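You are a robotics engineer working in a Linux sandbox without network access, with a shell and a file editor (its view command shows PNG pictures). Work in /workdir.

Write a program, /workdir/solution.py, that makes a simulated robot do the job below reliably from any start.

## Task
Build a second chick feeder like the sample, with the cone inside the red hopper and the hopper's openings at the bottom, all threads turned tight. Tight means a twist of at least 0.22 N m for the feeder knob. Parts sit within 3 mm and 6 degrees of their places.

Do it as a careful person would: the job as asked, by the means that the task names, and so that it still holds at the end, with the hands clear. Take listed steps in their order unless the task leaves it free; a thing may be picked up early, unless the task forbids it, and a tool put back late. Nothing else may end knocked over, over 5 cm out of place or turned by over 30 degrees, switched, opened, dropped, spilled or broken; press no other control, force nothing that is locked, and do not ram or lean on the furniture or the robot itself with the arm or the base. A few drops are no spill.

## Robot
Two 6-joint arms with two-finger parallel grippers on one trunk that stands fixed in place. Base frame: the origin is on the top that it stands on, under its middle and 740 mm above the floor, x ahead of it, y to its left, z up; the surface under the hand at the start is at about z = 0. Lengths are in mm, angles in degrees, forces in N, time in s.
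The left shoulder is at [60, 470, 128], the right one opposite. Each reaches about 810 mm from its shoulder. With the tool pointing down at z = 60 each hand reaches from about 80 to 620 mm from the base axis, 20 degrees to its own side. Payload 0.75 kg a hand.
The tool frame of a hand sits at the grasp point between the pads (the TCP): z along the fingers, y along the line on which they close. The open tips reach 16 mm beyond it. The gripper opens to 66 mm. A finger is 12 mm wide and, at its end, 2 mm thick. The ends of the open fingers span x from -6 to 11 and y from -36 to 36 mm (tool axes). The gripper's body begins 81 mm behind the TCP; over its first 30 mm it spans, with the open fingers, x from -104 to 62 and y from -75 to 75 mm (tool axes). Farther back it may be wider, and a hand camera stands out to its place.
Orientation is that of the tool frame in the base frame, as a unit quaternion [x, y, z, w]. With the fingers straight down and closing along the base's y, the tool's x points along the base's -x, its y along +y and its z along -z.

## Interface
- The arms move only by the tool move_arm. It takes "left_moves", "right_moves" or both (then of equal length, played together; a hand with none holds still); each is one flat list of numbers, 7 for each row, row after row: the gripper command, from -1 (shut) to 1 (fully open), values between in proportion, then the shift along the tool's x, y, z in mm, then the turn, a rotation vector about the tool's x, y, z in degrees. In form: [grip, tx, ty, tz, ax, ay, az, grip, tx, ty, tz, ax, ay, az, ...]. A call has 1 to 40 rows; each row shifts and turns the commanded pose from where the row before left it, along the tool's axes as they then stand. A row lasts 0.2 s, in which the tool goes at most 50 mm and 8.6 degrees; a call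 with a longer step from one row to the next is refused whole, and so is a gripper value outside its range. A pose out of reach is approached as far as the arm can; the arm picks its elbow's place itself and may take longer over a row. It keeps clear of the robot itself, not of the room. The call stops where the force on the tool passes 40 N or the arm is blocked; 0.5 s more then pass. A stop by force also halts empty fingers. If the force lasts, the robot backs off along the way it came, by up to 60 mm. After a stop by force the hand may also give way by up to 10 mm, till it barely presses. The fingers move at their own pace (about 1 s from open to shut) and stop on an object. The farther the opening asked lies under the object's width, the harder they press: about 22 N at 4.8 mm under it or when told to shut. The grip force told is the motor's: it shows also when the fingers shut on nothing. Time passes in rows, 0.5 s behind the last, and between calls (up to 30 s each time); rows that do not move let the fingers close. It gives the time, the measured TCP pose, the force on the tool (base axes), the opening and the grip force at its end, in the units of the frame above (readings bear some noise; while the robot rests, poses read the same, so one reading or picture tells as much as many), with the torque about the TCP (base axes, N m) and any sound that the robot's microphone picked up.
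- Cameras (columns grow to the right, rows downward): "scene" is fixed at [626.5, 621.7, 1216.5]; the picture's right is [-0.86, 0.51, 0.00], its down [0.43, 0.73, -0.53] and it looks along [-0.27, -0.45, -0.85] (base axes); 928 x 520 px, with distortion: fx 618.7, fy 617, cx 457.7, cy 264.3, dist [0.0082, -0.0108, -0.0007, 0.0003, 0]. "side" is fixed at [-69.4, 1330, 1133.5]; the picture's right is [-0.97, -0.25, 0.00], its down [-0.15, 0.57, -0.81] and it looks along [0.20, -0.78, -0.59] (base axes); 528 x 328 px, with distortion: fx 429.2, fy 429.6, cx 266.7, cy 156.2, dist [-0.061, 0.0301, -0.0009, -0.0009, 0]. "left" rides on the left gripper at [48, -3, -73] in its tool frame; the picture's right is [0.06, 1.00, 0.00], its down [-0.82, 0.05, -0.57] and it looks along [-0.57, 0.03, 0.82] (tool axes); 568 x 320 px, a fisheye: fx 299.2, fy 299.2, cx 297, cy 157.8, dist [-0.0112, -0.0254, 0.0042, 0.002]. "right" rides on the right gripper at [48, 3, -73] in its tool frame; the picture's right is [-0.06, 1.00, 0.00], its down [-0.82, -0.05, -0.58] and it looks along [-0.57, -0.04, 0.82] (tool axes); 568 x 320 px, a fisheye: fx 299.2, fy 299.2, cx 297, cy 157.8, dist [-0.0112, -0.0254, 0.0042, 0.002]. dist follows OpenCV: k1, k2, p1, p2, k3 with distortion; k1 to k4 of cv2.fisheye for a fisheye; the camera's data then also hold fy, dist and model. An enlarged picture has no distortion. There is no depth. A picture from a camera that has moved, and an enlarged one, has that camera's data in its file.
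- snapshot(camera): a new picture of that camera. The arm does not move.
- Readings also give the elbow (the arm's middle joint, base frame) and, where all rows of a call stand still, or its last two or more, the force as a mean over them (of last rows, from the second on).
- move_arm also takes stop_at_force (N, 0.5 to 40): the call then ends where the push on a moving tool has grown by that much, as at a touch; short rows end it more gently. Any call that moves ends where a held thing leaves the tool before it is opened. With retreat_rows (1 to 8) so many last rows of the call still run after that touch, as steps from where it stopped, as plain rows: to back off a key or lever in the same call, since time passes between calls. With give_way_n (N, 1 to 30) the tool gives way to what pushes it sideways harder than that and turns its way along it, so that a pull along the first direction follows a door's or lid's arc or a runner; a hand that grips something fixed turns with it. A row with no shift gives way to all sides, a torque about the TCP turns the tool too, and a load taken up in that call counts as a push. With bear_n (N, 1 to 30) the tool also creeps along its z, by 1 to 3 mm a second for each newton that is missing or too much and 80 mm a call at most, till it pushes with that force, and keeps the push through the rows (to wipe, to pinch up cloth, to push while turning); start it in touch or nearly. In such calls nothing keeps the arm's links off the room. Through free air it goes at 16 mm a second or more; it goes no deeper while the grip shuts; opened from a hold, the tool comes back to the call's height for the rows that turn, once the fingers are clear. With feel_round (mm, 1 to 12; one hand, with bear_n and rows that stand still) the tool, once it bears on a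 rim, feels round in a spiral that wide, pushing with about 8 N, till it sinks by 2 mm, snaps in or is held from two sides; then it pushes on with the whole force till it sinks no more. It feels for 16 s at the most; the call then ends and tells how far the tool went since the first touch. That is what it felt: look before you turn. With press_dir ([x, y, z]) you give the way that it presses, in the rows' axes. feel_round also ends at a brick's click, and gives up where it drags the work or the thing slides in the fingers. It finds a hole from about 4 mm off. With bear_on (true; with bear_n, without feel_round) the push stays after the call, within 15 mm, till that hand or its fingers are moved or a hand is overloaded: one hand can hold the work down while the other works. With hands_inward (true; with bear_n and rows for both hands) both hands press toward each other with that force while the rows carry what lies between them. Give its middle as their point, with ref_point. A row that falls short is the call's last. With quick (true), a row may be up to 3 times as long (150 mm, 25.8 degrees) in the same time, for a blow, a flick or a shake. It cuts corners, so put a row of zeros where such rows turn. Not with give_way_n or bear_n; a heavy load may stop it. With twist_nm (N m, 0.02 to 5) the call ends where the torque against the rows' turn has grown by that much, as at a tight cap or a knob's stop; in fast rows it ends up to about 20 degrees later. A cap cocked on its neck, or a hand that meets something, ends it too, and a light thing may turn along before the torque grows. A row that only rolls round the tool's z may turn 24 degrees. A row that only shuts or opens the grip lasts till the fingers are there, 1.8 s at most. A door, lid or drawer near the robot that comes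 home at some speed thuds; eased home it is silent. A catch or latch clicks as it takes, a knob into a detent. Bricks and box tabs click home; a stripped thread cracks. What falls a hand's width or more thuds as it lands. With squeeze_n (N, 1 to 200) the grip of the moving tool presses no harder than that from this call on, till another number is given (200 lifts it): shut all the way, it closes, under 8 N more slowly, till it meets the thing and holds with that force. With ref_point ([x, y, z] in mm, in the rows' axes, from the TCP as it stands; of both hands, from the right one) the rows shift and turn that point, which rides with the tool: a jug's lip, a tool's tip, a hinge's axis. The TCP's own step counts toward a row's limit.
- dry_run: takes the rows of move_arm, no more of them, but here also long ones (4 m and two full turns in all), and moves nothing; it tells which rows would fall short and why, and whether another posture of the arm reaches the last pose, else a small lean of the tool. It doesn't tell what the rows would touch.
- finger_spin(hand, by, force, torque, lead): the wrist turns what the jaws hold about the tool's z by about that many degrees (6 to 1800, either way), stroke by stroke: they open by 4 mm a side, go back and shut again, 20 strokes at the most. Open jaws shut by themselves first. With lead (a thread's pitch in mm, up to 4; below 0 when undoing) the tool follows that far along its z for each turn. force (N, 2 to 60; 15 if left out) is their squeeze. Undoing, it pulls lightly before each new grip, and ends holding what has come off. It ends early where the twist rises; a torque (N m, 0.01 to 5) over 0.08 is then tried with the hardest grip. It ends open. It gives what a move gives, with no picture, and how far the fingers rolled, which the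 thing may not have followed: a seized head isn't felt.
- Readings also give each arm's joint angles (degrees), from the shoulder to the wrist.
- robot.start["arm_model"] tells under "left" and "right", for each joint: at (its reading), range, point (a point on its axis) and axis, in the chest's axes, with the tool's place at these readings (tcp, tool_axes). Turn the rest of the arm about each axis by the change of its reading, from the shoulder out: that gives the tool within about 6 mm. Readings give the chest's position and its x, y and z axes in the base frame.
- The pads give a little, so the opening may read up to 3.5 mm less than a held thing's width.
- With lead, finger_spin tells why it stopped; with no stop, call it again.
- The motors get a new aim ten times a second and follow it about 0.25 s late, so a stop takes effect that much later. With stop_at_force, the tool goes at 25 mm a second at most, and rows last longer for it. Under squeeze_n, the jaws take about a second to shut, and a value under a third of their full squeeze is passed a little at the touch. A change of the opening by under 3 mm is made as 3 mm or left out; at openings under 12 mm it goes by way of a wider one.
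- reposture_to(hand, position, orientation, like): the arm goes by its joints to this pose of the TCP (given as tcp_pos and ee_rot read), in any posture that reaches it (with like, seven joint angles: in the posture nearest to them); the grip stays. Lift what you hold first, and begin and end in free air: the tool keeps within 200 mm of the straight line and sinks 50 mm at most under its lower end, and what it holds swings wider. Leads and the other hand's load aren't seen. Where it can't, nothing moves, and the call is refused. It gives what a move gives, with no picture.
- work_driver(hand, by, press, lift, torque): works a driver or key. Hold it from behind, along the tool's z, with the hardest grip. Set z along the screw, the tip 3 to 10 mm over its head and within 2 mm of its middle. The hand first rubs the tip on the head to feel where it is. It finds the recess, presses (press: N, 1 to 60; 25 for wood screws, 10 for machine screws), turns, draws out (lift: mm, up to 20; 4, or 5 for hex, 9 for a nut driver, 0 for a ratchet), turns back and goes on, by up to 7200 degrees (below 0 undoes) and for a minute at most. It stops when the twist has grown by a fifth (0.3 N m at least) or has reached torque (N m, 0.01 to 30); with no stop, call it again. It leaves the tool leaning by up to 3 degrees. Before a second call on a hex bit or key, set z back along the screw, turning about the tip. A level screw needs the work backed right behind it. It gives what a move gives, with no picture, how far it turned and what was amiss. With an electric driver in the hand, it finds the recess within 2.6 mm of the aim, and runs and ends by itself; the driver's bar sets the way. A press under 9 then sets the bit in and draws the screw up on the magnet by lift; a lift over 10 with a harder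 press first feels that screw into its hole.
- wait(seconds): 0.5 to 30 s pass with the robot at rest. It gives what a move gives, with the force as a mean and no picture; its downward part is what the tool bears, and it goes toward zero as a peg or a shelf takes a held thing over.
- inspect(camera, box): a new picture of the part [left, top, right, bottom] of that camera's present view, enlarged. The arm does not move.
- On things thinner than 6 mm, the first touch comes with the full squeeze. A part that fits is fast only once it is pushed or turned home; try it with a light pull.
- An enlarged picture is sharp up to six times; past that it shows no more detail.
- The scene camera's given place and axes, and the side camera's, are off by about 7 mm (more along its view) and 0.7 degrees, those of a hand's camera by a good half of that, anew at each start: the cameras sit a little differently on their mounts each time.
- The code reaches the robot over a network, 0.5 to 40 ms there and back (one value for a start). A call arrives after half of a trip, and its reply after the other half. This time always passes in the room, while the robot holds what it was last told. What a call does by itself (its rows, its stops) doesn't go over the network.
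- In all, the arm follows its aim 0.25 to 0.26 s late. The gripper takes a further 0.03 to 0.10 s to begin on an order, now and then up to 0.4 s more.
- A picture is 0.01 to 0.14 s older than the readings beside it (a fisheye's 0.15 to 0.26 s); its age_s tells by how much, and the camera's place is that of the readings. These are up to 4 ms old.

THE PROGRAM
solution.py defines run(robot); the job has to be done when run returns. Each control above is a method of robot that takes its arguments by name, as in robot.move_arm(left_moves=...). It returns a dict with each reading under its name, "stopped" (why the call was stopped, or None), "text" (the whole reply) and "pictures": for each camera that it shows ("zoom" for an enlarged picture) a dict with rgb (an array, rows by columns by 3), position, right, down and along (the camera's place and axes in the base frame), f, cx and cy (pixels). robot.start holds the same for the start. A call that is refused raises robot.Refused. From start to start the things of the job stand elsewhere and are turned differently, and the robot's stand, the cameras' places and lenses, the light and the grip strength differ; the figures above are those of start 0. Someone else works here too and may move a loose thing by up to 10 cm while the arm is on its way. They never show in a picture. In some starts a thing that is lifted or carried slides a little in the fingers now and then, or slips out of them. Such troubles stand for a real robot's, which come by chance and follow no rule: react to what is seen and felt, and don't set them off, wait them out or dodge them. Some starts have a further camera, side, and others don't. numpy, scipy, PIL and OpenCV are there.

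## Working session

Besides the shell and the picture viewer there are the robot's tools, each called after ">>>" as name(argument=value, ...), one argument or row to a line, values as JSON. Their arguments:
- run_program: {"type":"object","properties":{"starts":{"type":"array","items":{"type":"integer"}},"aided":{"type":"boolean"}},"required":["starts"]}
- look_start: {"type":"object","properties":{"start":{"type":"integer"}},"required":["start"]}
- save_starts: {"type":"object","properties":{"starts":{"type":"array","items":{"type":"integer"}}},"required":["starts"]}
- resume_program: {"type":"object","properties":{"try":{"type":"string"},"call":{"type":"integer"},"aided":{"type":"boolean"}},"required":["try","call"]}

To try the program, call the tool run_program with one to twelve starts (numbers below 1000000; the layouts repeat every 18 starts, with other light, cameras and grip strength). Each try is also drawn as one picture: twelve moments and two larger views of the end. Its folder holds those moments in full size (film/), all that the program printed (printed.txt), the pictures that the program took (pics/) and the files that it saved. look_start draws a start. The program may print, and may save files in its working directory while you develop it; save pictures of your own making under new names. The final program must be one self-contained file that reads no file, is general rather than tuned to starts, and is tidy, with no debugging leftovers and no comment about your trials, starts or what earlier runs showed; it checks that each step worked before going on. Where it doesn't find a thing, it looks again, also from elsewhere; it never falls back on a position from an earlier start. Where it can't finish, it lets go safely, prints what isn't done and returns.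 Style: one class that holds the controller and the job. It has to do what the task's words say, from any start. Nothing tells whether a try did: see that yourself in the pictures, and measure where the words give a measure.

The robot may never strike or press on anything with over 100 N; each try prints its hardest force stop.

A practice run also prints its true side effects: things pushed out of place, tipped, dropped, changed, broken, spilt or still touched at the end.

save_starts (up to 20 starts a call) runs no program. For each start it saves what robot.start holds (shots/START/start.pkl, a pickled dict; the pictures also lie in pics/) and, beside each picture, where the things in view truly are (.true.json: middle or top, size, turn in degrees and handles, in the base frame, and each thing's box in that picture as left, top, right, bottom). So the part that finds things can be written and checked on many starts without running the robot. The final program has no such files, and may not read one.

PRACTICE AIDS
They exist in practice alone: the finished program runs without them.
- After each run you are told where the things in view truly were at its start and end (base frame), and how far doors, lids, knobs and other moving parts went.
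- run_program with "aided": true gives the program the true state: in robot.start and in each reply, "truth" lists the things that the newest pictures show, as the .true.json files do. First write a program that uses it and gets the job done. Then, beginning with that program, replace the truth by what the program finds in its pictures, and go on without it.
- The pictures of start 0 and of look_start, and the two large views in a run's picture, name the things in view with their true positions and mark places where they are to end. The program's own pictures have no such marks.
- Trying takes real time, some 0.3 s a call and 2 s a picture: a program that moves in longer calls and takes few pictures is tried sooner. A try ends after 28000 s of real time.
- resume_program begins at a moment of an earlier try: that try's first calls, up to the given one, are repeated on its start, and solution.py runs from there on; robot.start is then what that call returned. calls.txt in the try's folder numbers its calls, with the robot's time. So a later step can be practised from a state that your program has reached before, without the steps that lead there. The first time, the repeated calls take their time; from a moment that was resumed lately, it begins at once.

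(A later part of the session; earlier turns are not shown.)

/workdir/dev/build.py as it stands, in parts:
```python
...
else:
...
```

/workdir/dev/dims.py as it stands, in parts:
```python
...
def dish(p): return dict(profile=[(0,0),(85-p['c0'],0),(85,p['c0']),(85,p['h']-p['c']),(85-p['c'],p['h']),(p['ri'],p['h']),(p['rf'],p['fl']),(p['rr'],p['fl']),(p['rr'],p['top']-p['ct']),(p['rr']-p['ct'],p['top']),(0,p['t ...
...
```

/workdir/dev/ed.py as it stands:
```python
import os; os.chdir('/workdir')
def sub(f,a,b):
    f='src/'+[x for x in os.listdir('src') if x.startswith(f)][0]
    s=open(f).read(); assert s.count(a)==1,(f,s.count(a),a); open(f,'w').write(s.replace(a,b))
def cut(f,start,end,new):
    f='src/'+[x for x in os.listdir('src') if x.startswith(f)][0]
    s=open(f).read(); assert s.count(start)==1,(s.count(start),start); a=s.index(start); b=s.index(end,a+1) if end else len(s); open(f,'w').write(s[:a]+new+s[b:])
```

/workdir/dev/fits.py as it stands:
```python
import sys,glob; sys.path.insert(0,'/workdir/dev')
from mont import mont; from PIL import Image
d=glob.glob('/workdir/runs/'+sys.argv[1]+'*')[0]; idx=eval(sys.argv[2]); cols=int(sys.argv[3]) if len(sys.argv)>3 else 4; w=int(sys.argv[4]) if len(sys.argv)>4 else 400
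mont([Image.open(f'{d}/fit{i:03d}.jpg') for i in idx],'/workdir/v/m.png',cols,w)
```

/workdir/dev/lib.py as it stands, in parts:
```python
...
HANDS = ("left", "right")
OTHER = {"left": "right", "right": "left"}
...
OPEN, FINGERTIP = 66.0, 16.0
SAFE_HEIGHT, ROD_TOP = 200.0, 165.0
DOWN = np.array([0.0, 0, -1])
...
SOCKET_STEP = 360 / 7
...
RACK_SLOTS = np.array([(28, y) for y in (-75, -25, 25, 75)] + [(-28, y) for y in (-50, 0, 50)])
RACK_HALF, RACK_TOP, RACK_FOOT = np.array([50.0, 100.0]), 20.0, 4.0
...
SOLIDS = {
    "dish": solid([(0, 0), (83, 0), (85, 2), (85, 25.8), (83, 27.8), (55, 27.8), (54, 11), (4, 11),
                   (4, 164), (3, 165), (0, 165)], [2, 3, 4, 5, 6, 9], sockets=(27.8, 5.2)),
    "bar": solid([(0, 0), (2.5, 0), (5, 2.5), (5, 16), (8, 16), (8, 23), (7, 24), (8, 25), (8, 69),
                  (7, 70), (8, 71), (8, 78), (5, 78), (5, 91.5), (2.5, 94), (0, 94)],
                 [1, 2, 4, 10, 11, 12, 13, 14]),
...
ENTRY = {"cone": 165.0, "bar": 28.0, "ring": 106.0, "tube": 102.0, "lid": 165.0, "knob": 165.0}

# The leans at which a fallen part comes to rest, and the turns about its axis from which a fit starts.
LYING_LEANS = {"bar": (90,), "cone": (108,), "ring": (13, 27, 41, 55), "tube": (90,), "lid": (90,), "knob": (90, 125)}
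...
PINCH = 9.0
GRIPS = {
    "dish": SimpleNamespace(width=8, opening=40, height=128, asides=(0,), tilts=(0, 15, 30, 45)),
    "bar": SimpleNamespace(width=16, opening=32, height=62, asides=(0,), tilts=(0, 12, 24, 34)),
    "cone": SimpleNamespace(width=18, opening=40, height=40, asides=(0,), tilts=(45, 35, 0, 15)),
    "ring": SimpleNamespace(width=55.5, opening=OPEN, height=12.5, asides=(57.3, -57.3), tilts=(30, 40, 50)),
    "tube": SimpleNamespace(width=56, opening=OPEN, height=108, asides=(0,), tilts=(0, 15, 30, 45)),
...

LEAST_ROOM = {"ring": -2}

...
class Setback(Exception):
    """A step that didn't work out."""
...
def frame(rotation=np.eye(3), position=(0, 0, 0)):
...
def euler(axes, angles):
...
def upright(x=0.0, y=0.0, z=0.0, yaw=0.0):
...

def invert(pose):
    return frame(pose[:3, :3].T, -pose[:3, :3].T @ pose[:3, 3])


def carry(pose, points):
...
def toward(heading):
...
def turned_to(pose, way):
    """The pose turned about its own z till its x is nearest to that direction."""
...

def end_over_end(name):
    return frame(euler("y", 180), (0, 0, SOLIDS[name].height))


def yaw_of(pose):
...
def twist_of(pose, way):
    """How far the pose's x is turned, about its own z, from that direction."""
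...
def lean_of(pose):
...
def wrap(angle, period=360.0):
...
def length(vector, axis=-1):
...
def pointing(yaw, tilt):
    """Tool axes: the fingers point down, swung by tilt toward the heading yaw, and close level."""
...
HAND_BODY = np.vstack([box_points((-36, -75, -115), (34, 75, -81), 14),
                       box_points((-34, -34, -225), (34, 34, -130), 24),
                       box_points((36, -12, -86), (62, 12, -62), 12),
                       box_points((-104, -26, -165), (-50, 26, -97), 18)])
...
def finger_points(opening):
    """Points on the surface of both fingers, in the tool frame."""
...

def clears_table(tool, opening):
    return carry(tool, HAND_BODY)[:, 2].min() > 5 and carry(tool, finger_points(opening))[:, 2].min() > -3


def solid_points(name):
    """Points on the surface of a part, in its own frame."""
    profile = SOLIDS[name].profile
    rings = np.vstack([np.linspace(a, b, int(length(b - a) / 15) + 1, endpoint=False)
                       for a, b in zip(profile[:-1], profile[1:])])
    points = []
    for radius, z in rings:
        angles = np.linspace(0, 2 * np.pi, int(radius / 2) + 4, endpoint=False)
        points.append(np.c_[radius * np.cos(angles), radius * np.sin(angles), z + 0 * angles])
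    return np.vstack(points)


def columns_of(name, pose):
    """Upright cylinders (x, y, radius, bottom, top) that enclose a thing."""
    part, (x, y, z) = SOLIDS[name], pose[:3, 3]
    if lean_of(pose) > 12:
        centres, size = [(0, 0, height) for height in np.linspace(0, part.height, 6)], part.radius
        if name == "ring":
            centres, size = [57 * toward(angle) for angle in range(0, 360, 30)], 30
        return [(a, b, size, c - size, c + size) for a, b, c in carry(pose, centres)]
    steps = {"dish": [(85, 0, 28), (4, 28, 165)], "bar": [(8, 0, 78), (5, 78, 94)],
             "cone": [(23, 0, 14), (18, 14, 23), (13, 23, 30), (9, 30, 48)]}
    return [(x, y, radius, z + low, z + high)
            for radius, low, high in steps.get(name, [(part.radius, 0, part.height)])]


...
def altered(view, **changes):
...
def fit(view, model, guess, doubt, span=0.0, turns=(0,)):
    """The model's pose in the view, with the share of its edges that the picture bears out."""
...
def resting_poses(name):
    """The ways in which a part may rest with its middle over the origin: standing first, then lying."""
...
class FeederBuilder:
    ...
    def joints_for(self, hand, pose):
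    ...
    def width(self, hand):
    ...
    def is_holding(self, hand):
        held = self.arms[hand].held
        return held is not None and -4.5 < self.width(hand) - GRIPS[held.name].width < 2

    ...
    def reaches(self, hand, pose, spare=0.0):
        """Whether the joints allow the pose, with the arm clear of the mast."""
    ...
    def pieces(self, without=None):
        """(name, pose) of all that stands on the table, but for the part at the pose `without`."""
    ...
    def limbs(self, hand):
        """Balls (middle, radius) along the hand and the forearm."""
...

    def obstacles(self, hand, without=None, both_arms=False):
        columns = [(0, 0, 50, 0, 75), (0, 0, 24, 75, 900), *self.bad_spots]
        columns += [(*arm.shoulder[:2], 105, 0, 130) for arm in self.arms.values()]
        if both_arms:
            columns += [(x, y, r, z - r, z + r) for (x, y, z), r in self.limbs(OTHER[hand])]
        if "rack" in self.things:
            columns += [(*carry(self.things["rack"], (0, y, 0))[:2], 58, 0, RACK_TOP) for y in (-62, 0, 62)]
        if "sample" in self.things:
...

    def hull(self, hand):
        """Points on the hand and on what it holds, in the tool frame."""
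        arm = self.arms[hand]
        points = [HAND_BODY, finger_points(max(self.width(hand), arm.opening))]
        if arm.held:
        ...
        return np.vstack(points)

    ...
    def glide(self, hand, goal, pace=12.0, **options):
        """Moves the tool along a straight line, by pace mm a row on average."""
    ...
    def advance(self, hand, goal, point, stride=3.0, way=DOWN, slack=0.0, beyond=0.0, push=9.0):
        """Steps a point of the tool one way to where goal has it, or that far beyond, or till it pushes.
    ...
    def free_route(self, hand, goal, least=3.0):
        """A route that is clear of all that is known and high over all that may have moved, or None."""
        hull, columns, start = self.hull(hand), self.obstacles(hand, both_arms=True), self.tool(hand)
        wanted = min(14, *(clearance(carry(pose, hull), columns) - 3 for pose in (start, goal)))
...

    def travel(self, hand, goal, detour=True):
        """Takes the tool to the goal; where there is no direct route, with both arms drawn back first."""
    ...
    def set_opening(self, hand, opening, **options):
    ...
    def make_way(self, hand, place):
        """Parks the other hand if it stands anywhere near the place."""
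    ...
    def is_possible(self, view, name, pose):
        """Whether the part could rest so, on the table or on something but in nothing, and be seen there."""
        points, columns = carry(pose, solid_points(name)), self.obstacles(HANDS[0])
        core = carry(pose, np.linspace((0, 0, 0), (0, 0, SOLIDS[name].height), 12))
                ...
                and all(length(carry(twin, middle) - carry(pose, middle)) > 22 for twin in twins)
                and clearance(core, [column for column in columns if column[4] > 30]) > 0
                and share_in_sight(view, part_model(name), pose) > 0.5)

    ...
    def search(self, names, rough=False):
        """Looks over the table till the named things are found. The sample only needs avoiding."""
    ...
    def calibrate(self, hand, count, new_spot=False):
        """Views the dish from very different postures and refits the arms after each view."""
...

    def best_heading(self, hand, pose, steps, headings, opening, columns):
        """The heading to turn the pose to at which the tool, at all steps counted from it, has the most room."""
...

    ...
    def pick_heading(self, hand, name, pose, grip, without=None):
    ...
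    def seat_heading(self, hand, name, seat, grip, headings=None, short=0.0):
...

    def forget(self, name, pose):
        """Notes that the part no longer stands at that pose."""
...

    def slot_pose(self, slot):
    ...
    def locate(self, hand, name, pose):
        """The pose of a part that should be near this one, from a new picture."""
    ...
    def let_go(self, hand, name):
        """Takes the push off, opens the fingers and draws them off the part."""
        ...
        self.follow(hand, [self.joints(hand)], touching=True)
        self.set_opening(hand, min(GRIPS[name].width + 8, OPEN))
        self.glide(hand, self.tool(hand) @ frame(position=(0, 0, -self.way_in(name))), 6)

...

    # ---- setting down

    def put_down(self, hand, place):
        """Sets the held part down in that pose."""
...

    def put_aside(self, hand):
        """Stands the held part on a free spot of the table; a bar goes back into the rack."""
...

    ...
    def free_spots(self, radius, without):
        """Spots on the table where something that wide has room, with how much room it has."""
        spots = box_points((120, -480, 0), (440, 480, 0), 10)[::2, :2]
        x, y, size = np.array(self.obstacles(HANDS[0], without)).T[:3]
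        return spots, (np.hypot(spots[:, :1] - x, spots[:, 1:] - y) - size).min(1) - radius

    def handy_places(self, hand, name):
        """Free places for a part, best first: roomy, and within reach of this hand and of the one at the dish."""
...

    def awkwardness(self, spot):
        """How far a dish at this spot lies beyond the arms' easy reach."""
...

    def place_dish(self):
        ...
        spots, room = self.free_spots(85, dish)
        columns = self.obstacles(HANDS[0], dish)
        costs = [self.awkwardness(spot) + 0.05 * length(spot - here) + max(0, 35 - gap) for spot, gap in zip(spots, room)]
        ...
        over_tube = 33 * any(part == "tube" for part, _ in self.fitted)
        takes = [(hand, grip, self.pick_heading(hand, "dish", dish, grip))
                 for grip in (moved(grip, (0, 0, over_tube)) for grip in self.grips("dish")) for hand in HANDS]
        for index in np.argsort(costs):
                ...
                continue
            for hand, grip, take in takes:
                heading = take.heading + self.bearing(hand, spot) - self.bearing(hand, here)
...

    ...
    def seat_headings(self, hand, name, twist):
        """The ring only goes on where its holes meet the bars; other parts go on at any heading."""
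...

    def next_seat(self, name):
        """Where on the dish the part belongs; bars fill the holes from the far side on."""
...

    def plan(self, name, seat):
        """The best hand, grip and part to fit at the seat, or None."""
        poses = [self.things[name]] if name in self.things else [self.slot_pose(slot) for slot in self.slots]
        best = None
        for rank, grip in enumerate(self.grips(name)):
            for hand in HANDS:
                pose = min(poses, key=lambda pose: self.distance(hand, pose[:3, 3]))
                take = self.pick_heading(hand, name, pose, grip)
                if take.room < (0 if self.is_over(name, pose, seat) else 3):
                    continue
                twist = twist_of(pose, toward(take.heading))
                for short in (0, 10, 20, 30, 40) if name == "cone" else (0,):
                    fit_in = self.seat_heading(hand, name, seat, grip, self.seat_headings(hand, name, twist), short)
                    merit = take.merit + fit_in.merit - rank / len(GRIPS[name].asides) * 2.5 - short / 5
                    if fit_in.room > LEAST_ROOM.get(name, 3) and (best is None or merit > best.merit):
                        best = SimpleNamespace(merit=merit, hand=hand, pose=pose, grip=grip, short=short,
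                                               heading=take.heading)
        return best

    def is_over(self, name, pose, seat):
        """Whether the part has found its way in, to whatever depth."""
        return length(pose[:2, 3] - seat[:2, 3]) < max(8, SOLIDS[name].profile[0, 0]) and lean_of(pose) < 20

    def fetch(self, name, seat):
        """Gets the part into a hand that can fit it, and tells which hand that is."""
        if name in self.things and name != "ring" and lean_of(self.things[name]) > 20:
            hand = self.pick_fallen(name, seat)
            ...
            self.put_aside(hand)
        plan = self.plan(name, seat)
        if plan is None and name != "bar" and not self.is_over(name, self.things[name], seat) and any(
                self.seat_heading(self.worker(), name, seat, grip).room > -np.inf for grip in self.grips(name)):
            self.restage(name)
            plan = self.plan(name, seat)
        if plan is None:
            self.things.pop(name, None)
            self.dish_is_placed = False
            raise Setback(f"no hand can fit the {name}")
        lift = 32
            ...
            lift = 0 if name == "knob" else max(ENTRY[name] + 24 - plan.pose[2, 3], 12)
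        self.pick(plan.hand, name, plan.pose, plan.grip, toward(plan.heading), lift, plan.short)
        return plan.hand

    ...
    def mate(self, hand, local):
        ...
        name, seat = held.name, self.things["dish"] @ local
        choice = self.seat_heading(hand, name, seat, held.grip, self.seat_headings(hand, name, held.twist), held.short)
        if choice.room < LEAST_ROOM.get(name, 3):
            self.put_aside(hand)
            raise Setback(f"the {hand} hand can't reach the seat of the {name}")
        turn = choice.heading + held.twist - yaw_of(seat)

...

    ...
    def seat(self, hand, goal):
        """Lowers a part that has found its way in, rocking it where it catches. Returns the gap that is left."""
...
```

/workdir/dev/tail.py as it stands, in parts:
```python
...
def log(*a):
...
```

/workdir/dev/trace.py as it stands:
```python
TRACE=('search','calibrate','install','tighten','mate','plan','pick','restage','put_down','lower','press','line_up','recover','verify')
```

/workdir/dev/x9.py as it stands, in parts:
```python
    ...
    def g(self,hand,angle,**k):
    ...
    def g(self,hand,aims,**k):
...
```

```bash
cd /workdir && ls runs | sed 's/_start.*//' | uniq -c | awk '{printf "%s:%s ",$2,$1}'; echo; cat dev/x9.py | head -40 | cut -c1-200; for d in runs/0*; do if [ -f $d/log.txt ] && ! grep -q "FORCED\|DROP" $d/log.txt; then n=$(grep -c "RAISED install the .* between the fingers" $d/log.txt); [ $n -gt 0 ] && echo $d $n $(grep "RAISED install the .* between the fingers" $d/log.txt | awk '{print $4}') "|" $(tail -1 $d/printed.txt | cut -c1-50); fi; done
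```

```text
002:1 003:1 004:1 005:1 006:1 007:3 008:2 009:2 010:4 011:2 012:1 013:2 014:1 015:1 016:1 017:1 018:1 019:1 020:1 021:1 022:1 023:1 024:1 025:1 026:1 027:1 028:12 030:4 031:1 032:1 033:1 034:1 036:1 037:8 038:4 039:4 040:12 041:12 042:4 043:1 044:1 045:1 046:12 047:12 
TRACE=('search','calibrate','install','tighten','mate','plan','pick','pick_fallen','lay_handy','put_aside','restage','put_down','advance','seat','find','look_at_seat','look_at_rack','find_fallen','is_
def instrument():
    f=FeederBuilder.roll
    def g(self,hand,angle,**k):
        r=f(self,hand,angle,**k)
        if self.arms[hand].held and self.arms[hand].held.name=='knob' and self.width(hand)<36: log('     roll',round(angle),'z',self.tool(hand)[2,3],'M',self.reading[hand+'_moment'][2],'F',self.push(h
        return r
    FeederBuilder.roll=g
PLANS={(318.4, 271.0): {0: 54, 8: 44, 10: 45, 11: 52}, (321.7, 143.9): {0: 42, 8: 48, 10: 50, 11: 31}, (317.8, 153.3): {0: 25, 8: 33, 10: 33, 11: 51}, (285.2, 209.5): {0: 53, 8: 24, 10: 39, 11: 50}, (

def torture(b, plan):
    f=FeederBuilder.send
    def g(self,hand,aims,**k):
        a=self.arms[hand]; i=len(self.fitted)
        if i in plan and a.held and not a.opening and a.held.name!='dish' and not a.held.seated:
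            if plan[i]>=len(aims): plan[i]-=len(aims)+1
            else:
                f(self,hand,aims[:max(plan.pop(i),0)+1],**k)
                log('   DROP',a.held.name,P(self.tool(hand)@a.held.pose))
                self.set_opening(hand,min(GRIPS[a.held.name].width+10,66)); self.set_opening(hand,0)
                log('   NOT DROPPED'); return False
        return f(self,hand,aims,**k)
    FeederBuilder.send=g
    t=FeederBuilder.tour
    def tour(self,near=None):
        for n,h in enumerate(t(self,near)):
            if near is not None and n>=12: raise RuntimeError('lost')
            yield h
    FeederBuilder.tour=tour
    p=FeederBuilder.persist
    def persist(self,step,*a):
        try: r=p(self,step,*a)
        except RuntimeError: r=False
        if not r and a and a[0] in ('bar','cone'):
            log('   SKIP',a[0]); print('SKIP',a[0]); self.release()
            for arm in self.arms.values(): arm.held=None
            self.things.pop(a[0],None); return True
        return r
    FeederBuilder.persist=persist
def experiment(b):
runs/028_start38 1 knob |
runs/028_start47 1 knob |
runs/040_start59 1 ring | Not done. Still to fit: knob.
runs/040_start61 1 cone | The feeder is built and its knob is tight.
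runs/040_start65 1 knob | The feeder is built and its knob is tight.
runs/047_start76 1 ring | The feeder is built and its knob is tight.
runs/047_start78 2 cone ring | The feeder is built and its knob is tight.
```

```bash
cd /workdir && grep -n -B8 -A12 "RAISED" runs/047_start83/log.txt | cut -c1-170 | head -50
```

```text
302-   fit93 knob 0.98 n252 [121.9  20.9   1.6] yaw 23.3 lean 0.3 d [-0.2 -0.3  0.4]
303-   reversed? False 0.000 -0.448 [121.9  20.9   1.6] yaw 23.3 lean 0.3
304-[558 t796] advance left [122.  21.  26.]  8 
305-    -> 0.1 tool [121.6  20.7  25.6] F [ 0.3 -0.4  1.4] w 53.9
306-    -> None tool [122.1  21.8  55.6] F [-0.4 -1.  -2.3] w 33.0 part [122.2  21.   33.9] yaw -22.3 lean 0.4
307-[567 t808] mate left [  0.   0. 151.]
308-   fit94 knob 0.93 n234 [-0.9  0.5 21.6] yaw -179.7 lean 179.9 d [-0.4  1.3 -0.1]
309-   fit95 bar+cone+dish+lid+ring+tube 0.56 n365 [277.7  38.6   0.8] yaw 110.3 lean 0.2 d [ 1.  -0.1  0.4]
310:   RAISED mate the dish isn't where it was
311:   RAISED install the dish isn't where it was
312-[570 t813] install knob [  0.   0. 151.]
313-[570 t813] search ['dish']
314-   fit96 bar+cone+dish+lid+ring+tube 0.74 n895 [275.9  38.7  -0.2] yaw 162.6 lean 0.6 d [ 0.8  0.5 -0.2]
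315-[587 t847] mate left [  0.   0. 151.]
316-   fit97 knob 0.87 n236 [-0.9  0.5 21.7] yaw -179.6 lean 179.8 d [-0.  -0.   0.1]
317-   fit98 bar+cone+dish+lid+ring+tube 0.59 n364 [276.9  38.6   0.3] yaw 163.6 lean 0.5 d [ 1.3 -0.3  0.6]
318-[593 t864] advance left [277.  40. 188.] 
319-    -> -0.5 tool [276.3  40.6 187.6] F [ 2.9 -5.1  1.4] w 33.0 part [277.1  40.  165.9] yaw -62.3 lean 0.2
320-[597 t868] advance left [277.  40. 181.] 
321-    -> 6.3 tool [276.4  40.6 187.3] F [ 1.8 -3.5  6.2] w 33.0 part [277.4  39.8 165.7] yaw -62.4 lean 0.7
322-   fit99 knob 0.90 n236 [-0.9  0.5 21.7] yaw -179.6 lean 179.9 d [ 0. -0. -0.]
323-[603 t875] advance left [277.  40. 188.] 
```

```bash
cd /workdir && python3 - <<'E'
import re,glob,collections,numpy as np
S=collections.defaultdict(list)
for f in sorted(glob.glob('runs/04[067]*/log.txt')):
    ctx=''
    for l in open(f):
        m=re.match(r'\[\d+ t\d+\] (\w+)',l)
        if m and m.group(1) not in('advance',): ctx=m.group(1)
        m=re.match(r'\s+fit(\d+) (\S*dish\S*) ([\d.]+) n(\d+)',l)
        if m and ctx in('mate','watch'): S[ctx,m.group(2)].append((float(m.group(3)),f.split('/')[1],m.group(1)))
for k,v in sorted(S.items()):
    v.sort(); print(k,len(v),'med',np.median([x[0] for x in v]),[f'{a} {b[:3]}_{b[9:]}:{c}' for a,b,c in v[:6]])
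E
python3 dev/fits.py 047_start83 "[95,96,98]" 3 480
```

```text
('mate', 'bar+cone+dish') 216 med 0.85 ['0.69 046_2:101', '0.7 046_10:147', '0.7 046_9:81', '0.71 047_73:61', '0.72 040_64:61', '0.72 040_65:55']
('mate', 'bar+cone+dish+lid+ring+tube') 30 med 0.71 ['0.56 047_83:95', '0.59 047_83:98', '0.63 046_7:167', '0.65 040_61:124', '0.66 040_60:93', '0.67 040_62:108']
('mate', 'bar+cone+dish+ring') 43 med 0.78 ['0.37 046_9:154', '0.62 046_13:259', '0.63 046_13:267', '0.64 046_10:209', '0.66 046_16:204', '0.72 047_77:89']
('mate', 'bar+cone+dish+ring+tube') 33 med 0.74 ['0.65 040_61:116', '0.66 040_70:91', '0.67 040_65:88', '0.68 040_62:103', '0.68 047_76:98', '0.69 047_80:87']
('mate', 'cone+dish') 36 med 0.83 ['0.74 046_10:142', '0.74 046_9:69', '0.75 046_7:91', '0.76 040_61:65', '0.76 046_6:38', '0.76 047_77:40']
('mate', 'dish') 38 med 0.92 ['0.86 040_61:60', '0.87 047_80:33', '0.88 040_70:38', '0.89 046_11:89', '0.89 046_2:81', '0.89 046_9:44']
('watch', 'bar+cone+dish') 94 med 0.82 ['0.71 046_9:118', '0.72 046_9:116', '0.73 040_70:78', '0.73 040_70:80', '0.74 040_65:77', '0.76 040_60:72']
('watch', 'cone+dish') 1 med 0.86 ['0.86 046_6:40']
```

View /workdir/v/m.png

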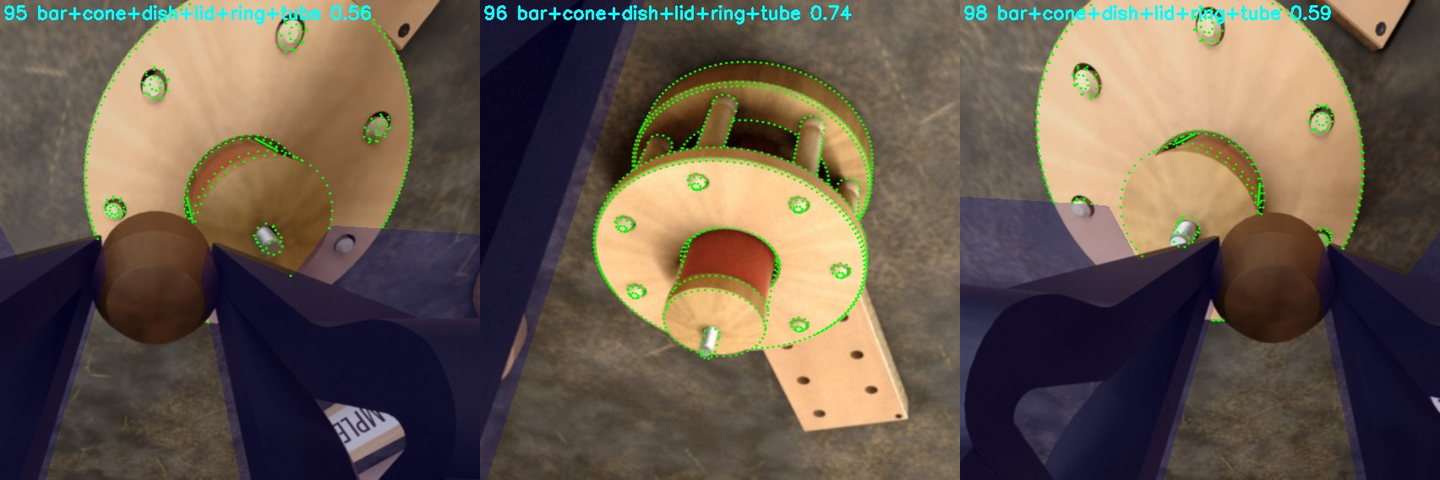

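```bash
cd /workdir && python3 - <<'E'
import re,glob
for f in sorted(glob.glob('runs/0*/log.txt')):
    L=open(f).read().split('\n'); last=-99
    for i,l in enumerate(L):
        if 'DROP' in l: last=i
        if re.search(r"RAISED install the \w+ (isn't between|slipped|has slipped)",l) and i-last>8:
            pk=[x for x in L[:i] if re.match(r'\[\d+ t\d+\] pick ',x)]
            pv=[x for x in L[:i] if re.match(r'\[\d+ t\d+\]',x)][-1]
            j=max(k for k in range(i) if L[k]==pv); nf=sum('fit' in x for x in L[j:i])
            nx=[x for x in L[i:i+150] if re.search(r'-> find_(fallen|standing)|\] pick ',x)][:1]
            print(f.split('/')[1],l.split()[3],'|',pk[-1].split(']')[0] if pk else '',pv[:32],'fits',nf,'|',L[i+1].split(']')[0],'|',nx[0].strip()[:80] if nx else None)
E
```

```text
028_start38 knob | [559 t788 [626 t930] advance left [318.  4 fits 0 | [630 t934 | None
028_start47 knob | [591 t828 [667 t1006] advance left [274.   fits 0 | [671 t1010 | None
037_start51 cone | [85 t146 [99 t170] mate left [ 0.  0. 10. fits 0 | [100 t173 | -> find_fallen 0.95 [689.3 437.   24.6] yaw -5.5 lean 109.1
037_start51 ring | [547 t813 [561 t838] mate right [ 0.  0. 9 fits 0 | [563 t846 | [569 t854] pick left ring [ 186. -186.   -2.] [-7. 57. 18.]  32 0
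037_start51 lid | [683 t1020 [699 t1047] mate right [  0.   0 fits 0 | [700 t1049 | -> find_fallen 1.0 [ 436.9 -140.    -0.2] yaw 4.9 lean 0.1
040_start59 ring | [405 t586 [419 t614] mate right [ 0.  0. 9 fits 0 | [420 t615 | [426 t624] pick right ring [ 342. -212.   -1.] [-7. 57. 18.]  32 0
040_start61 cone | [116 t212 [130 t236] mate left [ 0.  0. 10 fits 0 | [131 t239 | -> find_fallen 1.0 [455.2 305.4  23.2] yaw 46.7 lean 108.7
040_start65 knob | [526 t752 [541 t774] put_down right [120.  fits 0 | [543 t785 | -> find_fallen 0.91 [113.6 -31.5  17.7] yaw -144.4 lean 90.0
041_start11 cone | [66 t112 [80 t137] mate left [ 0.  0. 10. fits 0 | [81 t140 | -> find_fallen 0.85 [376.3 200.2  -0.7] yaw -12.7 lean 0.3
041_start12 cone | [176 t306 [191 t336] mate left [ 0.  0. 10 fits 0 | [192 t340 | [200 t347] pick right cone [553.  22.  -2.] [-6.  0. 46.]  32 0
041_start12 cone | [200 t347 [227 t393] advance right [236.   fits 0 | [233 t401 | [240 t417] pick left bar [264. 302.   3.] [ 0.  0. 71.]  32 0
041_start12 ring | [547 t836 [554 t856] advance right [ 195.  fits 0 | [561 t865 | [567 t874] pick right ring [ 234. -242.    0.] [-6. 57. 19.]  32 0
041_start15 cone | [64 t110 [91 t155] advance left [347.  84 fits 0 | [94 t159 | [100 t166] pick left bar [261. 350.   4.] [ 0.  0. 71.]  32 0
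041_start15 ring | [461 t685 [475 t709] mate right [ 0.  0. 9 fits 0 | [477 t716 | [484 t725] pick right ring [ 132. -191.   -2.] [-7. 57. 18.]  32 0
041_start15 ring | [484 t725 [490 t738] advance right [ 108.  fits 0 | [497 t746 | [503 t757] pick left ring [ 133. -188.   -2.] [-6. 57. 19.]  32 0
046_start11 cone | [114 t191 [130 t220] mate left [ 0.  0. 10 fits 0 | [131 t222 | -> find_fallen 0.87 [283.1  86.   27.9] yaw 77.0 lean 55.5
046_start11 knob | [646 t970 [661 t992] put_down right [120.  fits 0 | [663 t1000 | [709 t1151] pick right knob [ 220. -421.   30.] [-6.  0.  9.]
046_start2 cone | [104 t178 [118 t204] mate left [ 0.  0. 10 fits 0 | [119 t206 | -> find_fallen 0.82 [332.9  60.3   9.8] yaw 0.1 lean 0.1
046_start2 cone | [141 t235 [147 t250] advance left [334.  6 fits 0 | [155 t261 | -> find_fallen 0.81 [332.6  61.    9.8] yaw -0.5 lean 0.3
046_start9 ring | [541 t843 [555 t871] mate right [ 0.  0. 9 fits 0 | [556 t873 | -> find_fallen 0.87 [ 271.8 -183.7   -0.7] yaw 40.0 lean 0.1
046_start9 tube | [612 t961 [627 t983] mate left [ 0.  0. 10 fits 0 | [629 t992 | -> find_fallen 0.89 [402.5  42.   27.4] yaw -115.6 lean 89.9
047_start76 ring | [419 t599 [433 t626] mate right [ 0.  0. 9 fits 0 | [434 t628 | -> find_fallen 0.86 [ 262.5 -290.6    0.1] yaw 15.6 lean 0.1
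047_start78 cone | [100 t189 [114 t212] mate left [ 0.  0. 10 fits 0 | [116 t220 | -> find_fallen 0.89 [421.2 239.7  -0.5] yaw -0.0 lean 0.0
047_start78 ring | [459 t680 [473 t702] mate right [ 0.  0. 9 fits 0 | [475 t714 | -> find_fallen 0.82 [ 273.7 -115.1   -1.2] yaw 112.4 lean 0.4
```

```bash
cd /workdir/dev && for o in "dict(rims=1,step=2.5,span=35,near=8,pow=0.5)" "dict(rims=1,step=2.5,span=35,top=0.025,near=8,pow=0.5)" "dict(rims=1,step=2.5,span=35,sup=1,near=8,pow=0.5)" "dict(rims=1,step=2.5,span=35,top=0.025,sup=1,near=8,pow=0.5)" "dict(step=2.5,span=35,near=8,pow=0.5)"; do echo -n "$o "; python3 s3.py "$o"; done
```

```text
dict(rims=1,step=2.5,span=35,near=8,pow=0.5) [1.7 2.2] top1 25 top3 25 mean 0.74 miss [12, 15, 17, 22, 29, 49, 43]
dict(rims=1,step=2.5,span=35,top=0.025,near=8,pow=0.5) [1.6 2.1] top1 23 top3 24 mean 0.738 miss [5, 12, 15, 17, 22, 29, 49, 43]
dict(rims=1,step=2.5,span=35,sup=1,near=8,pow=0.5) [1.8 2.2] top1 25 top3 28 mean 0.765 miss [12, 17, 29, 43]
dict(rims=1,step=2.5,span=35,top=0.025,sup=1,near=8,pow=0.5) [1.7 2.1] top1 26 top3 27 mean 0.772 miss [12, 17, 22, 29, 43]
dict(step=2.5,span=35,near=8,pow=0.5) [1.7 2.3] top1 23 top3 25 mean 0.763 miss [12, 15, 17, 22, 29, 49, 43]
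```

```bash
cd /workdir/dev && cp -r ../src src_047 && cat > e17.py <<'E'
from ed import *
# ---------------- head
cut('a_','# The leans at which a fallen part','TURNS =','''# The leans at which a fallen part comes to rest, first on the bare table and then against other things,
# and the turns about its axis from which a fit starts.
LYING_LEANS = {"bar": (90, 80), "cone": (108, 25, 50, 80, 135), "ring": (13, 27, 41, 55), "tube": (90, 20, 40, 70),
               "lid": (90, 30, 60, 120, 150, 180), "knob": (90, 125)}
''')
cut('a_','LEAST_ROOM = ','ORDER =','''# A part that only has to be moved may be taken at more tilts, and also at these heights, where it is widest.
ALL_TILTS = (0, 15, 30, 45, -45, 35, -35, 55, -55, 62, -62, 90, -90, 70, -70, 110, -110, 135, -135)
WIDEST_AT = {"bar": (32,), "cone": (3,), "tube": (62, 17)}

# The room that the hand needs at a seat; one finger holds the ring by its hole, close to the rod.
LEAST_ROOM = {"cone": 3, "bar": 3, "ring": -2, "tube": 3, "lid": 3, "knob": 3}

''')
sub('a_','''def invert(pose):''','''def backed(tool, distance):
    return moved(tool, -distance * tool[:3, 2])


def invert(pose):''')
sub('a_','''def end_over_end(name):''','''def spun(pose, heading):
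    """The pose turned about its own z such that, if it were tipped upright, it would have that heading."""
    azimuth = np.degrees(np.arctan2(pose[1, 2], pose[0, 2]))
    return frame(euler("ZYZ", [azimuth, lean_of(pose), heading - azimuth]), pose[:3, 3])


def end_over_end(name):''')
cut('a_','def clears_table(','def solid_points','''def hand_points(opening):
    return np.vstack([HAND_BODY, finger_points(opening)])


def clears_table(tool, opening):
    return carry(tool, HAND_BODY)[:, 2].min() > 5 and carry(tool, finger_points(opening))[:, 2].min() > -3


@lru_cache
''')
cut('a_','def columns_of(','# ----' if False else None,'''def column(place, radius, bottom, top, bore=-np.inf):
    """An upright cylinder, which may be hollow."""
    return place[0], place[1], radius, bottom, top, bore


def columns_of(name, pose):
    """Columns that enclose a part."""
    part, foot = SOLIDS[name], pose[:3, 3]
    if lean_of(pose) > 12:
        centres, size = [(0, 0, height) for height in np.linspace(0, part.height, 6)], part.radius
        if name == "ring":
            centres, size = [57 * toward(angle) for angle in range(0, 360, 30)], 30
        return [column(centre, size, centre[2] - size, centre[2] + size) for centre in carry(pose, centres)]
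    steps = {"dish": [(85, 0, 28, 54), (85, 0, 11), (4, 11, 165)], "bar": [(8, 0, 78), (5, 78, 94)],
             "cone": [(23, 0, 14), (18, 14, 23), (13, 23, 30), (9, 30, 48)]}
    return [column(foot, radius, foot[2] + low, foot[2] + high, *bore)
            for radius, low, high, *bore in steps.get(name, [(part.radius, 0, part.height)])]


def rack_columns(pose):
    discs = [(0, y, 51) for y in range(-50, 51, 25)] + [(x, y, 17) for x in (-36, 36) for y in (-86, -68, 68, 86)]
    return [column(carry(pose, (x, y, 0)), radius, 0, RACK_TOP) for x, y, radius in discs]


def clearance(points, columns):
    """The least distance from the points to the columns."""
    x, y, radius, bottom, top, bore = np.array(columns).T
    distances = np.hypot(points[:, :1] - x, points[:, 1:2] - y)
    aside = np.maximum(distances - radius, bore - distances)
    above = np.maximum(points[:, 2:] - top, bottom - points[:, 2:])
    outside = np.hypot(np.maximum(aside, 0), np.maximum(above, 0))
    return np.where(outside > 0, outside, np.maximum(aside, above)).min()


# ------------------------------------------------------------------------------------- grips
# A grip is the tool's pose in the frame of the part, which is counted as turned to the tool's heading.

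def is_fallen(name, pose):
    return name != "ring" and lean_of(pose) > 20


def width_in(name, grip):
    """The part's width between the fingers."""
    if abs(grip[2, 1]) > 0.5:
        return SOLIDS[name].height
    usual = abs(carry(grip, (0, 0, PINCH))[2] - GRIPS[name].height) < 5 or name == "dish"
    return GRIPS[name].width if usual else 2 * SOLIDS[name].radius


def opening_for(name, pose, grip):
    """The fingers' opening on the way in; narrower for a fallen part, which may lie against something."""
    return np.clip(width_in(name, grip) + 10, 0 if is_fallen(name, pose) else GRIPS[name].opening, OPEN)


def way_in(name):
    """How far the tool stays back, along its fingers, for them to be over the part."""
    return min(SOLIDS[name].height - GRIPS[name].height, 60) + FINGERTIP - PINCH + 9


def grips_on(name, tilts=None, height=None):
    grip = GRIPS[name]
    return [backed(frame(pointing(0, tilt), (0, aside, height or grip.height)), PINCH)
            for tilt in tilts or grip.tilts for aside in grip.asides]


@lru_cache
def all_grips_on(name):
    """The grips, across the part and end to end, in which nothing but the fingertips touch it."""
    if name == "ring":
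        return grips_on(name)
    grips = [grip for height in (None, *WIDEST_AT.get(name, ())) for grip in grips_on(name, ALL_TILTS, height)]
    if SOLIDS[name].height < OPEN - 10:
        grips += [grips_on(name, (90,), SOLIDS[name].height / 2)[0] @ upright(yaw=turn) for turn in (90, -90)]
    shallower = 2.5 if name == "bar" else 0  # else the fingertips would meet the table
    return [backed(grip, shallower) for grip in grips
            if clearance(carry(grip, hand_points(width_in(name, grip) + 10)), columns_of(name, np.eye(4))) > 0.5]


def can_stand(name, grip):
    """Whether a hand can stand the part on the table in that grip."""
    return clears_table(grip, opening_for(name, np.eye(4), grip))


''')
# ---------------- motion
sub('c_','-4.5 < self.width(hand) - GRIPS[held.name].width < 2','-4.5 < self.width(hand) - width_in(held.name, held.grip) < 2')
cut('c_','    def obstacles(','    def hull(','''    def obstacles(self, without=None):
        """Columns round the robot's stand and all that is on the table, but for the part at the pose `without`."""
        columns = [column((0, 0), 50, 0, 75), column((0, 0), 24, 75, 900), *self.bad_spots]
        columns += [column(arm.shoulder, 105, 0, 130) for arm in self.arms.values()]
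        if "rack" in self.things:
            columns += rack_columns(self.things["rack"])
        if "sample" in self.things:
            columns.append(column(self.things["sample"][:2, 3], 87, 0, 108))
        return columns + [each for name, pose in self.pieces(without) if name != "slot" for each in columns_of(name, pose)]

    def surroundings(self, hand):
        """The obstacles, the other arm included."""
        return self.obstacles() + [column(ball, size, ball[2] - size, ball[2] + size) for ball, size in self.limbs(OTHER[hand])]

''')
sub('c_','points = [HAND_BODY, finger_points(max(self.width(hand), arm.opening))]','points = [hand_points(max(self.width(hand), arm.opening))]')
sub('c_','self.obstacles(hand, both_arms=True)','self.surroundings(hand)')
sub('d_','self.obstacles(hand, both_arms=True)','self.surroundings(hand)')
sub('d_','self.obstacles(HANDS[0])','self.obstacles()')
sub('d_','[column for column in columns if column[4] > 30]','[each for each in columns if each[4] > 30]')
# ---------------- handling
cut('e_','    def best_heading(','    def forget(','''    def best_heading(self, hand, pose, grip, backs, lifts, opening, columns, headings=None):
        """How to turn the pose for the tool to have the most room: in the grip, drawn back from it and lifted."""
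        hull, bearing = hand_points(opening), self.bearing(hand, pose[:3, 3])
        best = SimpleNamespace(merit=-np.inf, room=-np.inf, heading=0.0, hand=hand, pose=pose, grip=grip, short=0.0)
        for heading in bearing + np.arange(-180, 180, 15) if headings is None else headings:
            tool = spun(pose, heading) @ grip
            tools = [backed(tool, back) for back in backs] + [moved(tool, (0, 0, lift)) for lift in lifts]
            if not all(clears_table(each, opening) and self.reaches(hand, each, 2) for each in tools):
                continue
            room = min(clearance(carry(each, hull), columns) for each in tools)
            strain = abs(wrap(np.degrees(np.arctan2(-tool[0, 1], tool[1, 1])) - bearing)) / 40
            strain += max(0, 50 - min(self.joints_for(hand, each)[2] for each in tools)) / 4
            strain += 8 * abs(tool[2, 1]) + max(0, 130 - lean_of(tool)) / 3 + self.random.uniform(0, self.unrest)
            if min(room, 14) - strain > best.merit:
                best = altered(best, merit=min(room, 14) - strain, room=room, heading=heading)
        return best

    def way_to_take(self, hand, name, pose, grip):
        """The best heading at which to take, or to leave, the part in that pose."""
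        columns = self.obstacles(self.things.get(name, pose))
        if name == "dish":
            columns += columns_of(name, pose)[:2]
            columns += [each for part, place in self.fitted for each in columns_of(part, moved(pose @ place, 6 * DOWN))]
        return self.best_heading(hand, pose, grip, (0, 20, way_in(name) + 35), (35,), opening_for(name, pose, grip), columns)

    def way_to_seat(self, hand, name, seat, grip, twist=0.0, short=0.0):
        """The best heading at which to fit the part. The ring only goes on where its holes meet the bars."""
        top = (ENTRY[name] if name == "bar" else ROD_TOP) + 14 - seat[2, 3] - short
        headings = yaw_of(self.things["dish"]) - twist + SOCKET_STEP * np.arange(7) if name == "ring" else None
        return self.best_heading(hand, moved(seat, (0, 0, short)), grip, (0, way_in(name)), (top / 2, top),
                                 min(width_in(name, grip) + 6, OPEN), self.obstacles(self.things.get(name)), headings)

    # ---- taking and holding

    def pick(self, name, take, lift=32.0):
        """Takes the part in the way that was chosen, from where the pictures on the way in show it."""
        hand, pose, arm, back = take.hand, take.pose, self.arms[take.hand], way_in(name)
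        way = spun(pose, take.heading)[:3, 0]

        def grasp(distance):
            return backed(turned_to(pose, way) @ take.grip, distance)

        if name in self.things:
            self.things[name] = pose
        self.set_opening(hand, opening_for(name, pose, take.grip))
        self.make_way(hand, pose[:3, 3])
        self.travel(hand, grasp(back + 35))
        pose = self.locate(hand, name, pose)
        for distance in (back + 18, back + 6):
            self.glide(hand, grasp(distance), 6)
        pose = self.locate(hand, name, pose)
        if self.advance(hand, grasp(0), (0, 0, PINCH), 8, grasp(0)[:3, 2]) > 4:
            self.let_go(hand, name)
            raise Setback(f"the fingers didn't get round the {name}")
        self.set_opening(hand, 0)
        part = pose if SOLIDS[name].sockets else turned_to(pose, way)
        arm.held = SimpleNamespace(name=name, pose=invert(self.tool(hand)) @ part, grip=take.grip, short=take.short,
                                   twist=twist_of(part, way), seated=not lift)
        if not self.is_holding(hand):
            self.let_go(hand, name)
            raise Setback(f"the fingers didn't close on the {name}")
        self.forget(name, pose)
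        if lift:
            self.glide(hand, moved(self.tool(hand), (0, 0, lift)), 4)

''')
cut('e_','''        self.set_opening(hand, min(GRIPS[name].width + 8, OPEN))''','    # ---- setting down','''        if not self.arms[hand].opening:
            self.set_opening(hand, self.width(hand) + 9)
        self.glide(hand, backed(self.tool(hand), way_in(name)), 6)

''')
cut('e_','    def put_aside(',None,'''    def places_for(self, hand, name, standing):
        """Poses in which to leave a part, best first: roomy, and within reach of this hand and of the one at the dish."""
        if name == "bar" and standing:
            return [self.slot_pose(slot) for slot in RACK_SLOTS.tolist() if slot not in self.slots]
        origin, worker = self.things.get(name, self.tool(hand)), self.worker() if standing else hand
        spots, room = self.free_spots(max(SOLIDS[name].radius, 0 if standing else SOLIDS[name].height / 2 + 20), origin)
        costs = [max(0, self.distance(worker, spot) - 470) + max(0, self.distance(hand, spot) - 560)
                 + 0.1 * length(spot - origin[:2, 3]) + 2 * max(0, 55 - gap) for spot, gap in zip(spots, room)]
        spots = [spots[index] for index in np.argsort(costs)[:900:8] if room[index] > 12]
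        if standing:
            return [upright(*spot) for spot in spots]
        return [upright(*spot, 0, yaw) @ resting_poses(name)[1] for spot in spots[::10] for yaw in range(0, 360, 40)]

    def is_handy(self, name, pose):
        """Whether the hand at the dish can take a standing part, or some hand can stand up a lying one."""
        hands, grips = [self.worker()], grips_on(name)
        if name == "bar" or is_fallen(name, pose):
            hands, grips = HANDS, [grip for grip in all_grips_on(name) if can_stand(name, grip)][:11]
        takes = (self.way_to_take(hand, name, pose, grip) for hand in hands for grip in grips)
        return any(take.room > 6 and take.merit > 5 * is_fallen(name, pose) for take in takes)

    def put_aside(self, hand):
        """Sets the held part down at a free place, standing if the grip allows it."""
        held = self.arms[hand].held
        for standing in (True, False) if can_stand(held.name, held.grip) else (False,):
            for place in self.places_for(hand, held.name, standing):
                leave = self.way_to_take(hand, held.name, place, held.grip)
                if leave.room > 5:
                    return self.put_down(hand, spun(place, leave.heading))
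        raise Setback(f"there is no place to put the {held.name}")

    def restage(self, name):
        """Stands a part where the hand at the dish can take it; failing that, lays it such that it can be stood up."""
        pose, grips = self.things[name], all_grips_on(name)
        takes = [self.way_to_take(hand, name, pose, grip) for grip in grips for hand in HANDS]
        ranked = sorted(enumerate(takes), key=lambda entry: 3 * entry[0] / len(takes) - entry[1].merit)
        for standing in (False,) if name == "bar" else (True, False) if is_fallen(name, pose) else (True,):
            usable = [take for _, take in ranked if take.room > (2 if standing else -2)
                      and (can_stand(name, take.grip) or not standing)]
            for hand in dict.fromkeys(take.hand for take in usable):
                for place in self.places_for(hand, name, standing):
                    for take in [take for take in usable if take.hand == hand][:4]:
                        leave = self.way_to_take(hand, name, place, take.grip)
                        if leave.room > 10 and leave.merit > 5 * (not standing) and self.is_handy(name, place):
                            self.pick(name, take)
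                            return self.put_down(hand, spun(place, leave.heading))
        self.forget(name, pose)
        raise Setback(f"no hand can get at the {name}")

''')
# ---------------- job
cut('z_','    def handy_places(','    def awkwardness','')
sub('z_','self.obstacles(HANDS[0], without)','self.obstacles(without)')
sub('z_','self.obstacles(HANDS[0], dish)','self.obstacles(dish)')
sub('z_','''        takes = [(hand, grip, self.pick_heading(hand, "dish", dish, grip))
                 for grip in (moved(grip, (0, 0, over_tube)) for grip in self.grips("dish")) for hand in HANDS]''',
'''        takes = [self.way_to_take(hand, "dish", dish, moved(grip, (0, 0, over_tube)))
                 for grip in grips_on("dish") for hand in HANDS]''')
cut('z_','            for hand, grip, take in takes:','    def next_seat','''            for take in (take for take in takes if take.room >= 6):
                heading = take.heading + self.bearing(take.hand, spot) - self.bearing(take.hand, here)
                leave = self.best_heading(take.hand, upright(*spot), take.grip, (0, way_in("dish")), (), 40, columns, [heading])
                if leave.room >= 6:
                    self.pick("dish", take, lift=6)
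                    self.put_down(take.hand, upright(*spot, 0, heading))
                    self.calibrate(take.hand, 4, new_spot=True)
                    return self.calibrate(OTHER[take.hand], 4)

    # ---- fitting a part

''')
cut('z_','    def plan(','    def is_over','''    def plan(self, name, seat):
        """The best way to take the part such that the same hand can fit it at the seat, or None."""
        pose, grips, plans = self.things.get(name), grips_on(name), []
        for hand in HANDS:
            poses = [pose]
            if pose is None:
                poses = [min(map(self.slot_pose, self.slots), key=lambda slot: self.distance(hand, slot[:3, 3]))]
            elif is_fallen(name, pose):
                poses = [pose, pose @ end_over_end(name)] if name == "bar" else []  # other parts are stood up first
                grips = [grip for grip in all_grips_on(name) if can_stand(name, grip)]
            for rank, grip in enumerate(grips):
                for take in (self.way_to_take(hand, name, each, grip) for each in poses):
                    if take.room < (0 if self.is_over(name, take.pose, seat) else 3):
                        continue
                    twist = twist_of(take.pose, spun(take.pose, take.heading)[:3, 0])
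                    for short in (0, 10, 20, 30, 40) if name == "cone" else (0,):
                        fitting = self.way_to_seat(hand, name, seat, grip, twist, short)
                        if fitting.room > LEAST_ROOM[name]:
                            merit = take.merit + fitting.merit - 10 * rank / len(grips) - short / 5
                            plans.append(altered(take, merit=merit, short=short))
        return max(plans, key=lambda plan: plan.merit, default=None)

''')
cut('z_','        if name in self.things and name != "ring" and lean_of','        if plan is None:\n            self.things.pop','''        plan = self.plan(name, seat)
        in_reach = any(self.way_to_seat(self.worker(), name, seat, grip).room > -np.inf for grip in grips_on(name))
        for step in range(3):
            pose = self.things.get(name)
            if plan or pose is None or not in_reach or self.is_over(name, pose, seat) or (step and not is_fallen(name, pose)):
                break
            self.restage(name)
            plan = self.plan(name, seat)
''')
sub('z_','self.pick(plan.hand, name, plan.pose, plan.grip, toward(plan.heading), lift, plan.short)','self.pick(name, plan, lift)')
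sub('z_','''        choice = self.seat_heading(hand, name, seat, held.grip, self.seat_headings(hand, name, held.twist), held.short)
        if choice.room < LEAST_ROOM.get(name, 3):''','''        choice = self.way_to_seat(hand, name, seat, held.grip, held.twist, held.short)
        if choice.room < LEAST_ROOM[name] or (name != "bar" and not any(np.allclose(held.grip, grip) for grip in grips_on(name))):''')
sub('z_','''f"the {hand} hand can't reach the seat of the {name}"''','''f"the {hand} hand can't fit the {name} as it holds it"''')
E
python3 e17.py && cd .. && grep -n "self.grips\|self.way_in\|pick_heading\|seat_heading\|self.headings\|SLANTS\|ACROSS\|obstacles(hand\|obstacles(HANDS" src/*.py; python3 dev/build.py final && cd dev && python3 - <<'E'
from lib import *
for n in ('bar','cone','tube','lid','knob'):
    print(n,[(int(round(180-lean_of(g))*np.sign(g[0,2]+1e-9)),int(round(carry(g,(0,0,PINCH))[2])),int(width_in(n,g)),'S'*can_stand(n,g)) for g in all_grips_on(n)])
E
```

```text
Traceback (most recent call last):
  File "<stdin>", line 3, in <module>
TypeError: can't multiply sequence by non-int of type 'numpy.bool'
```

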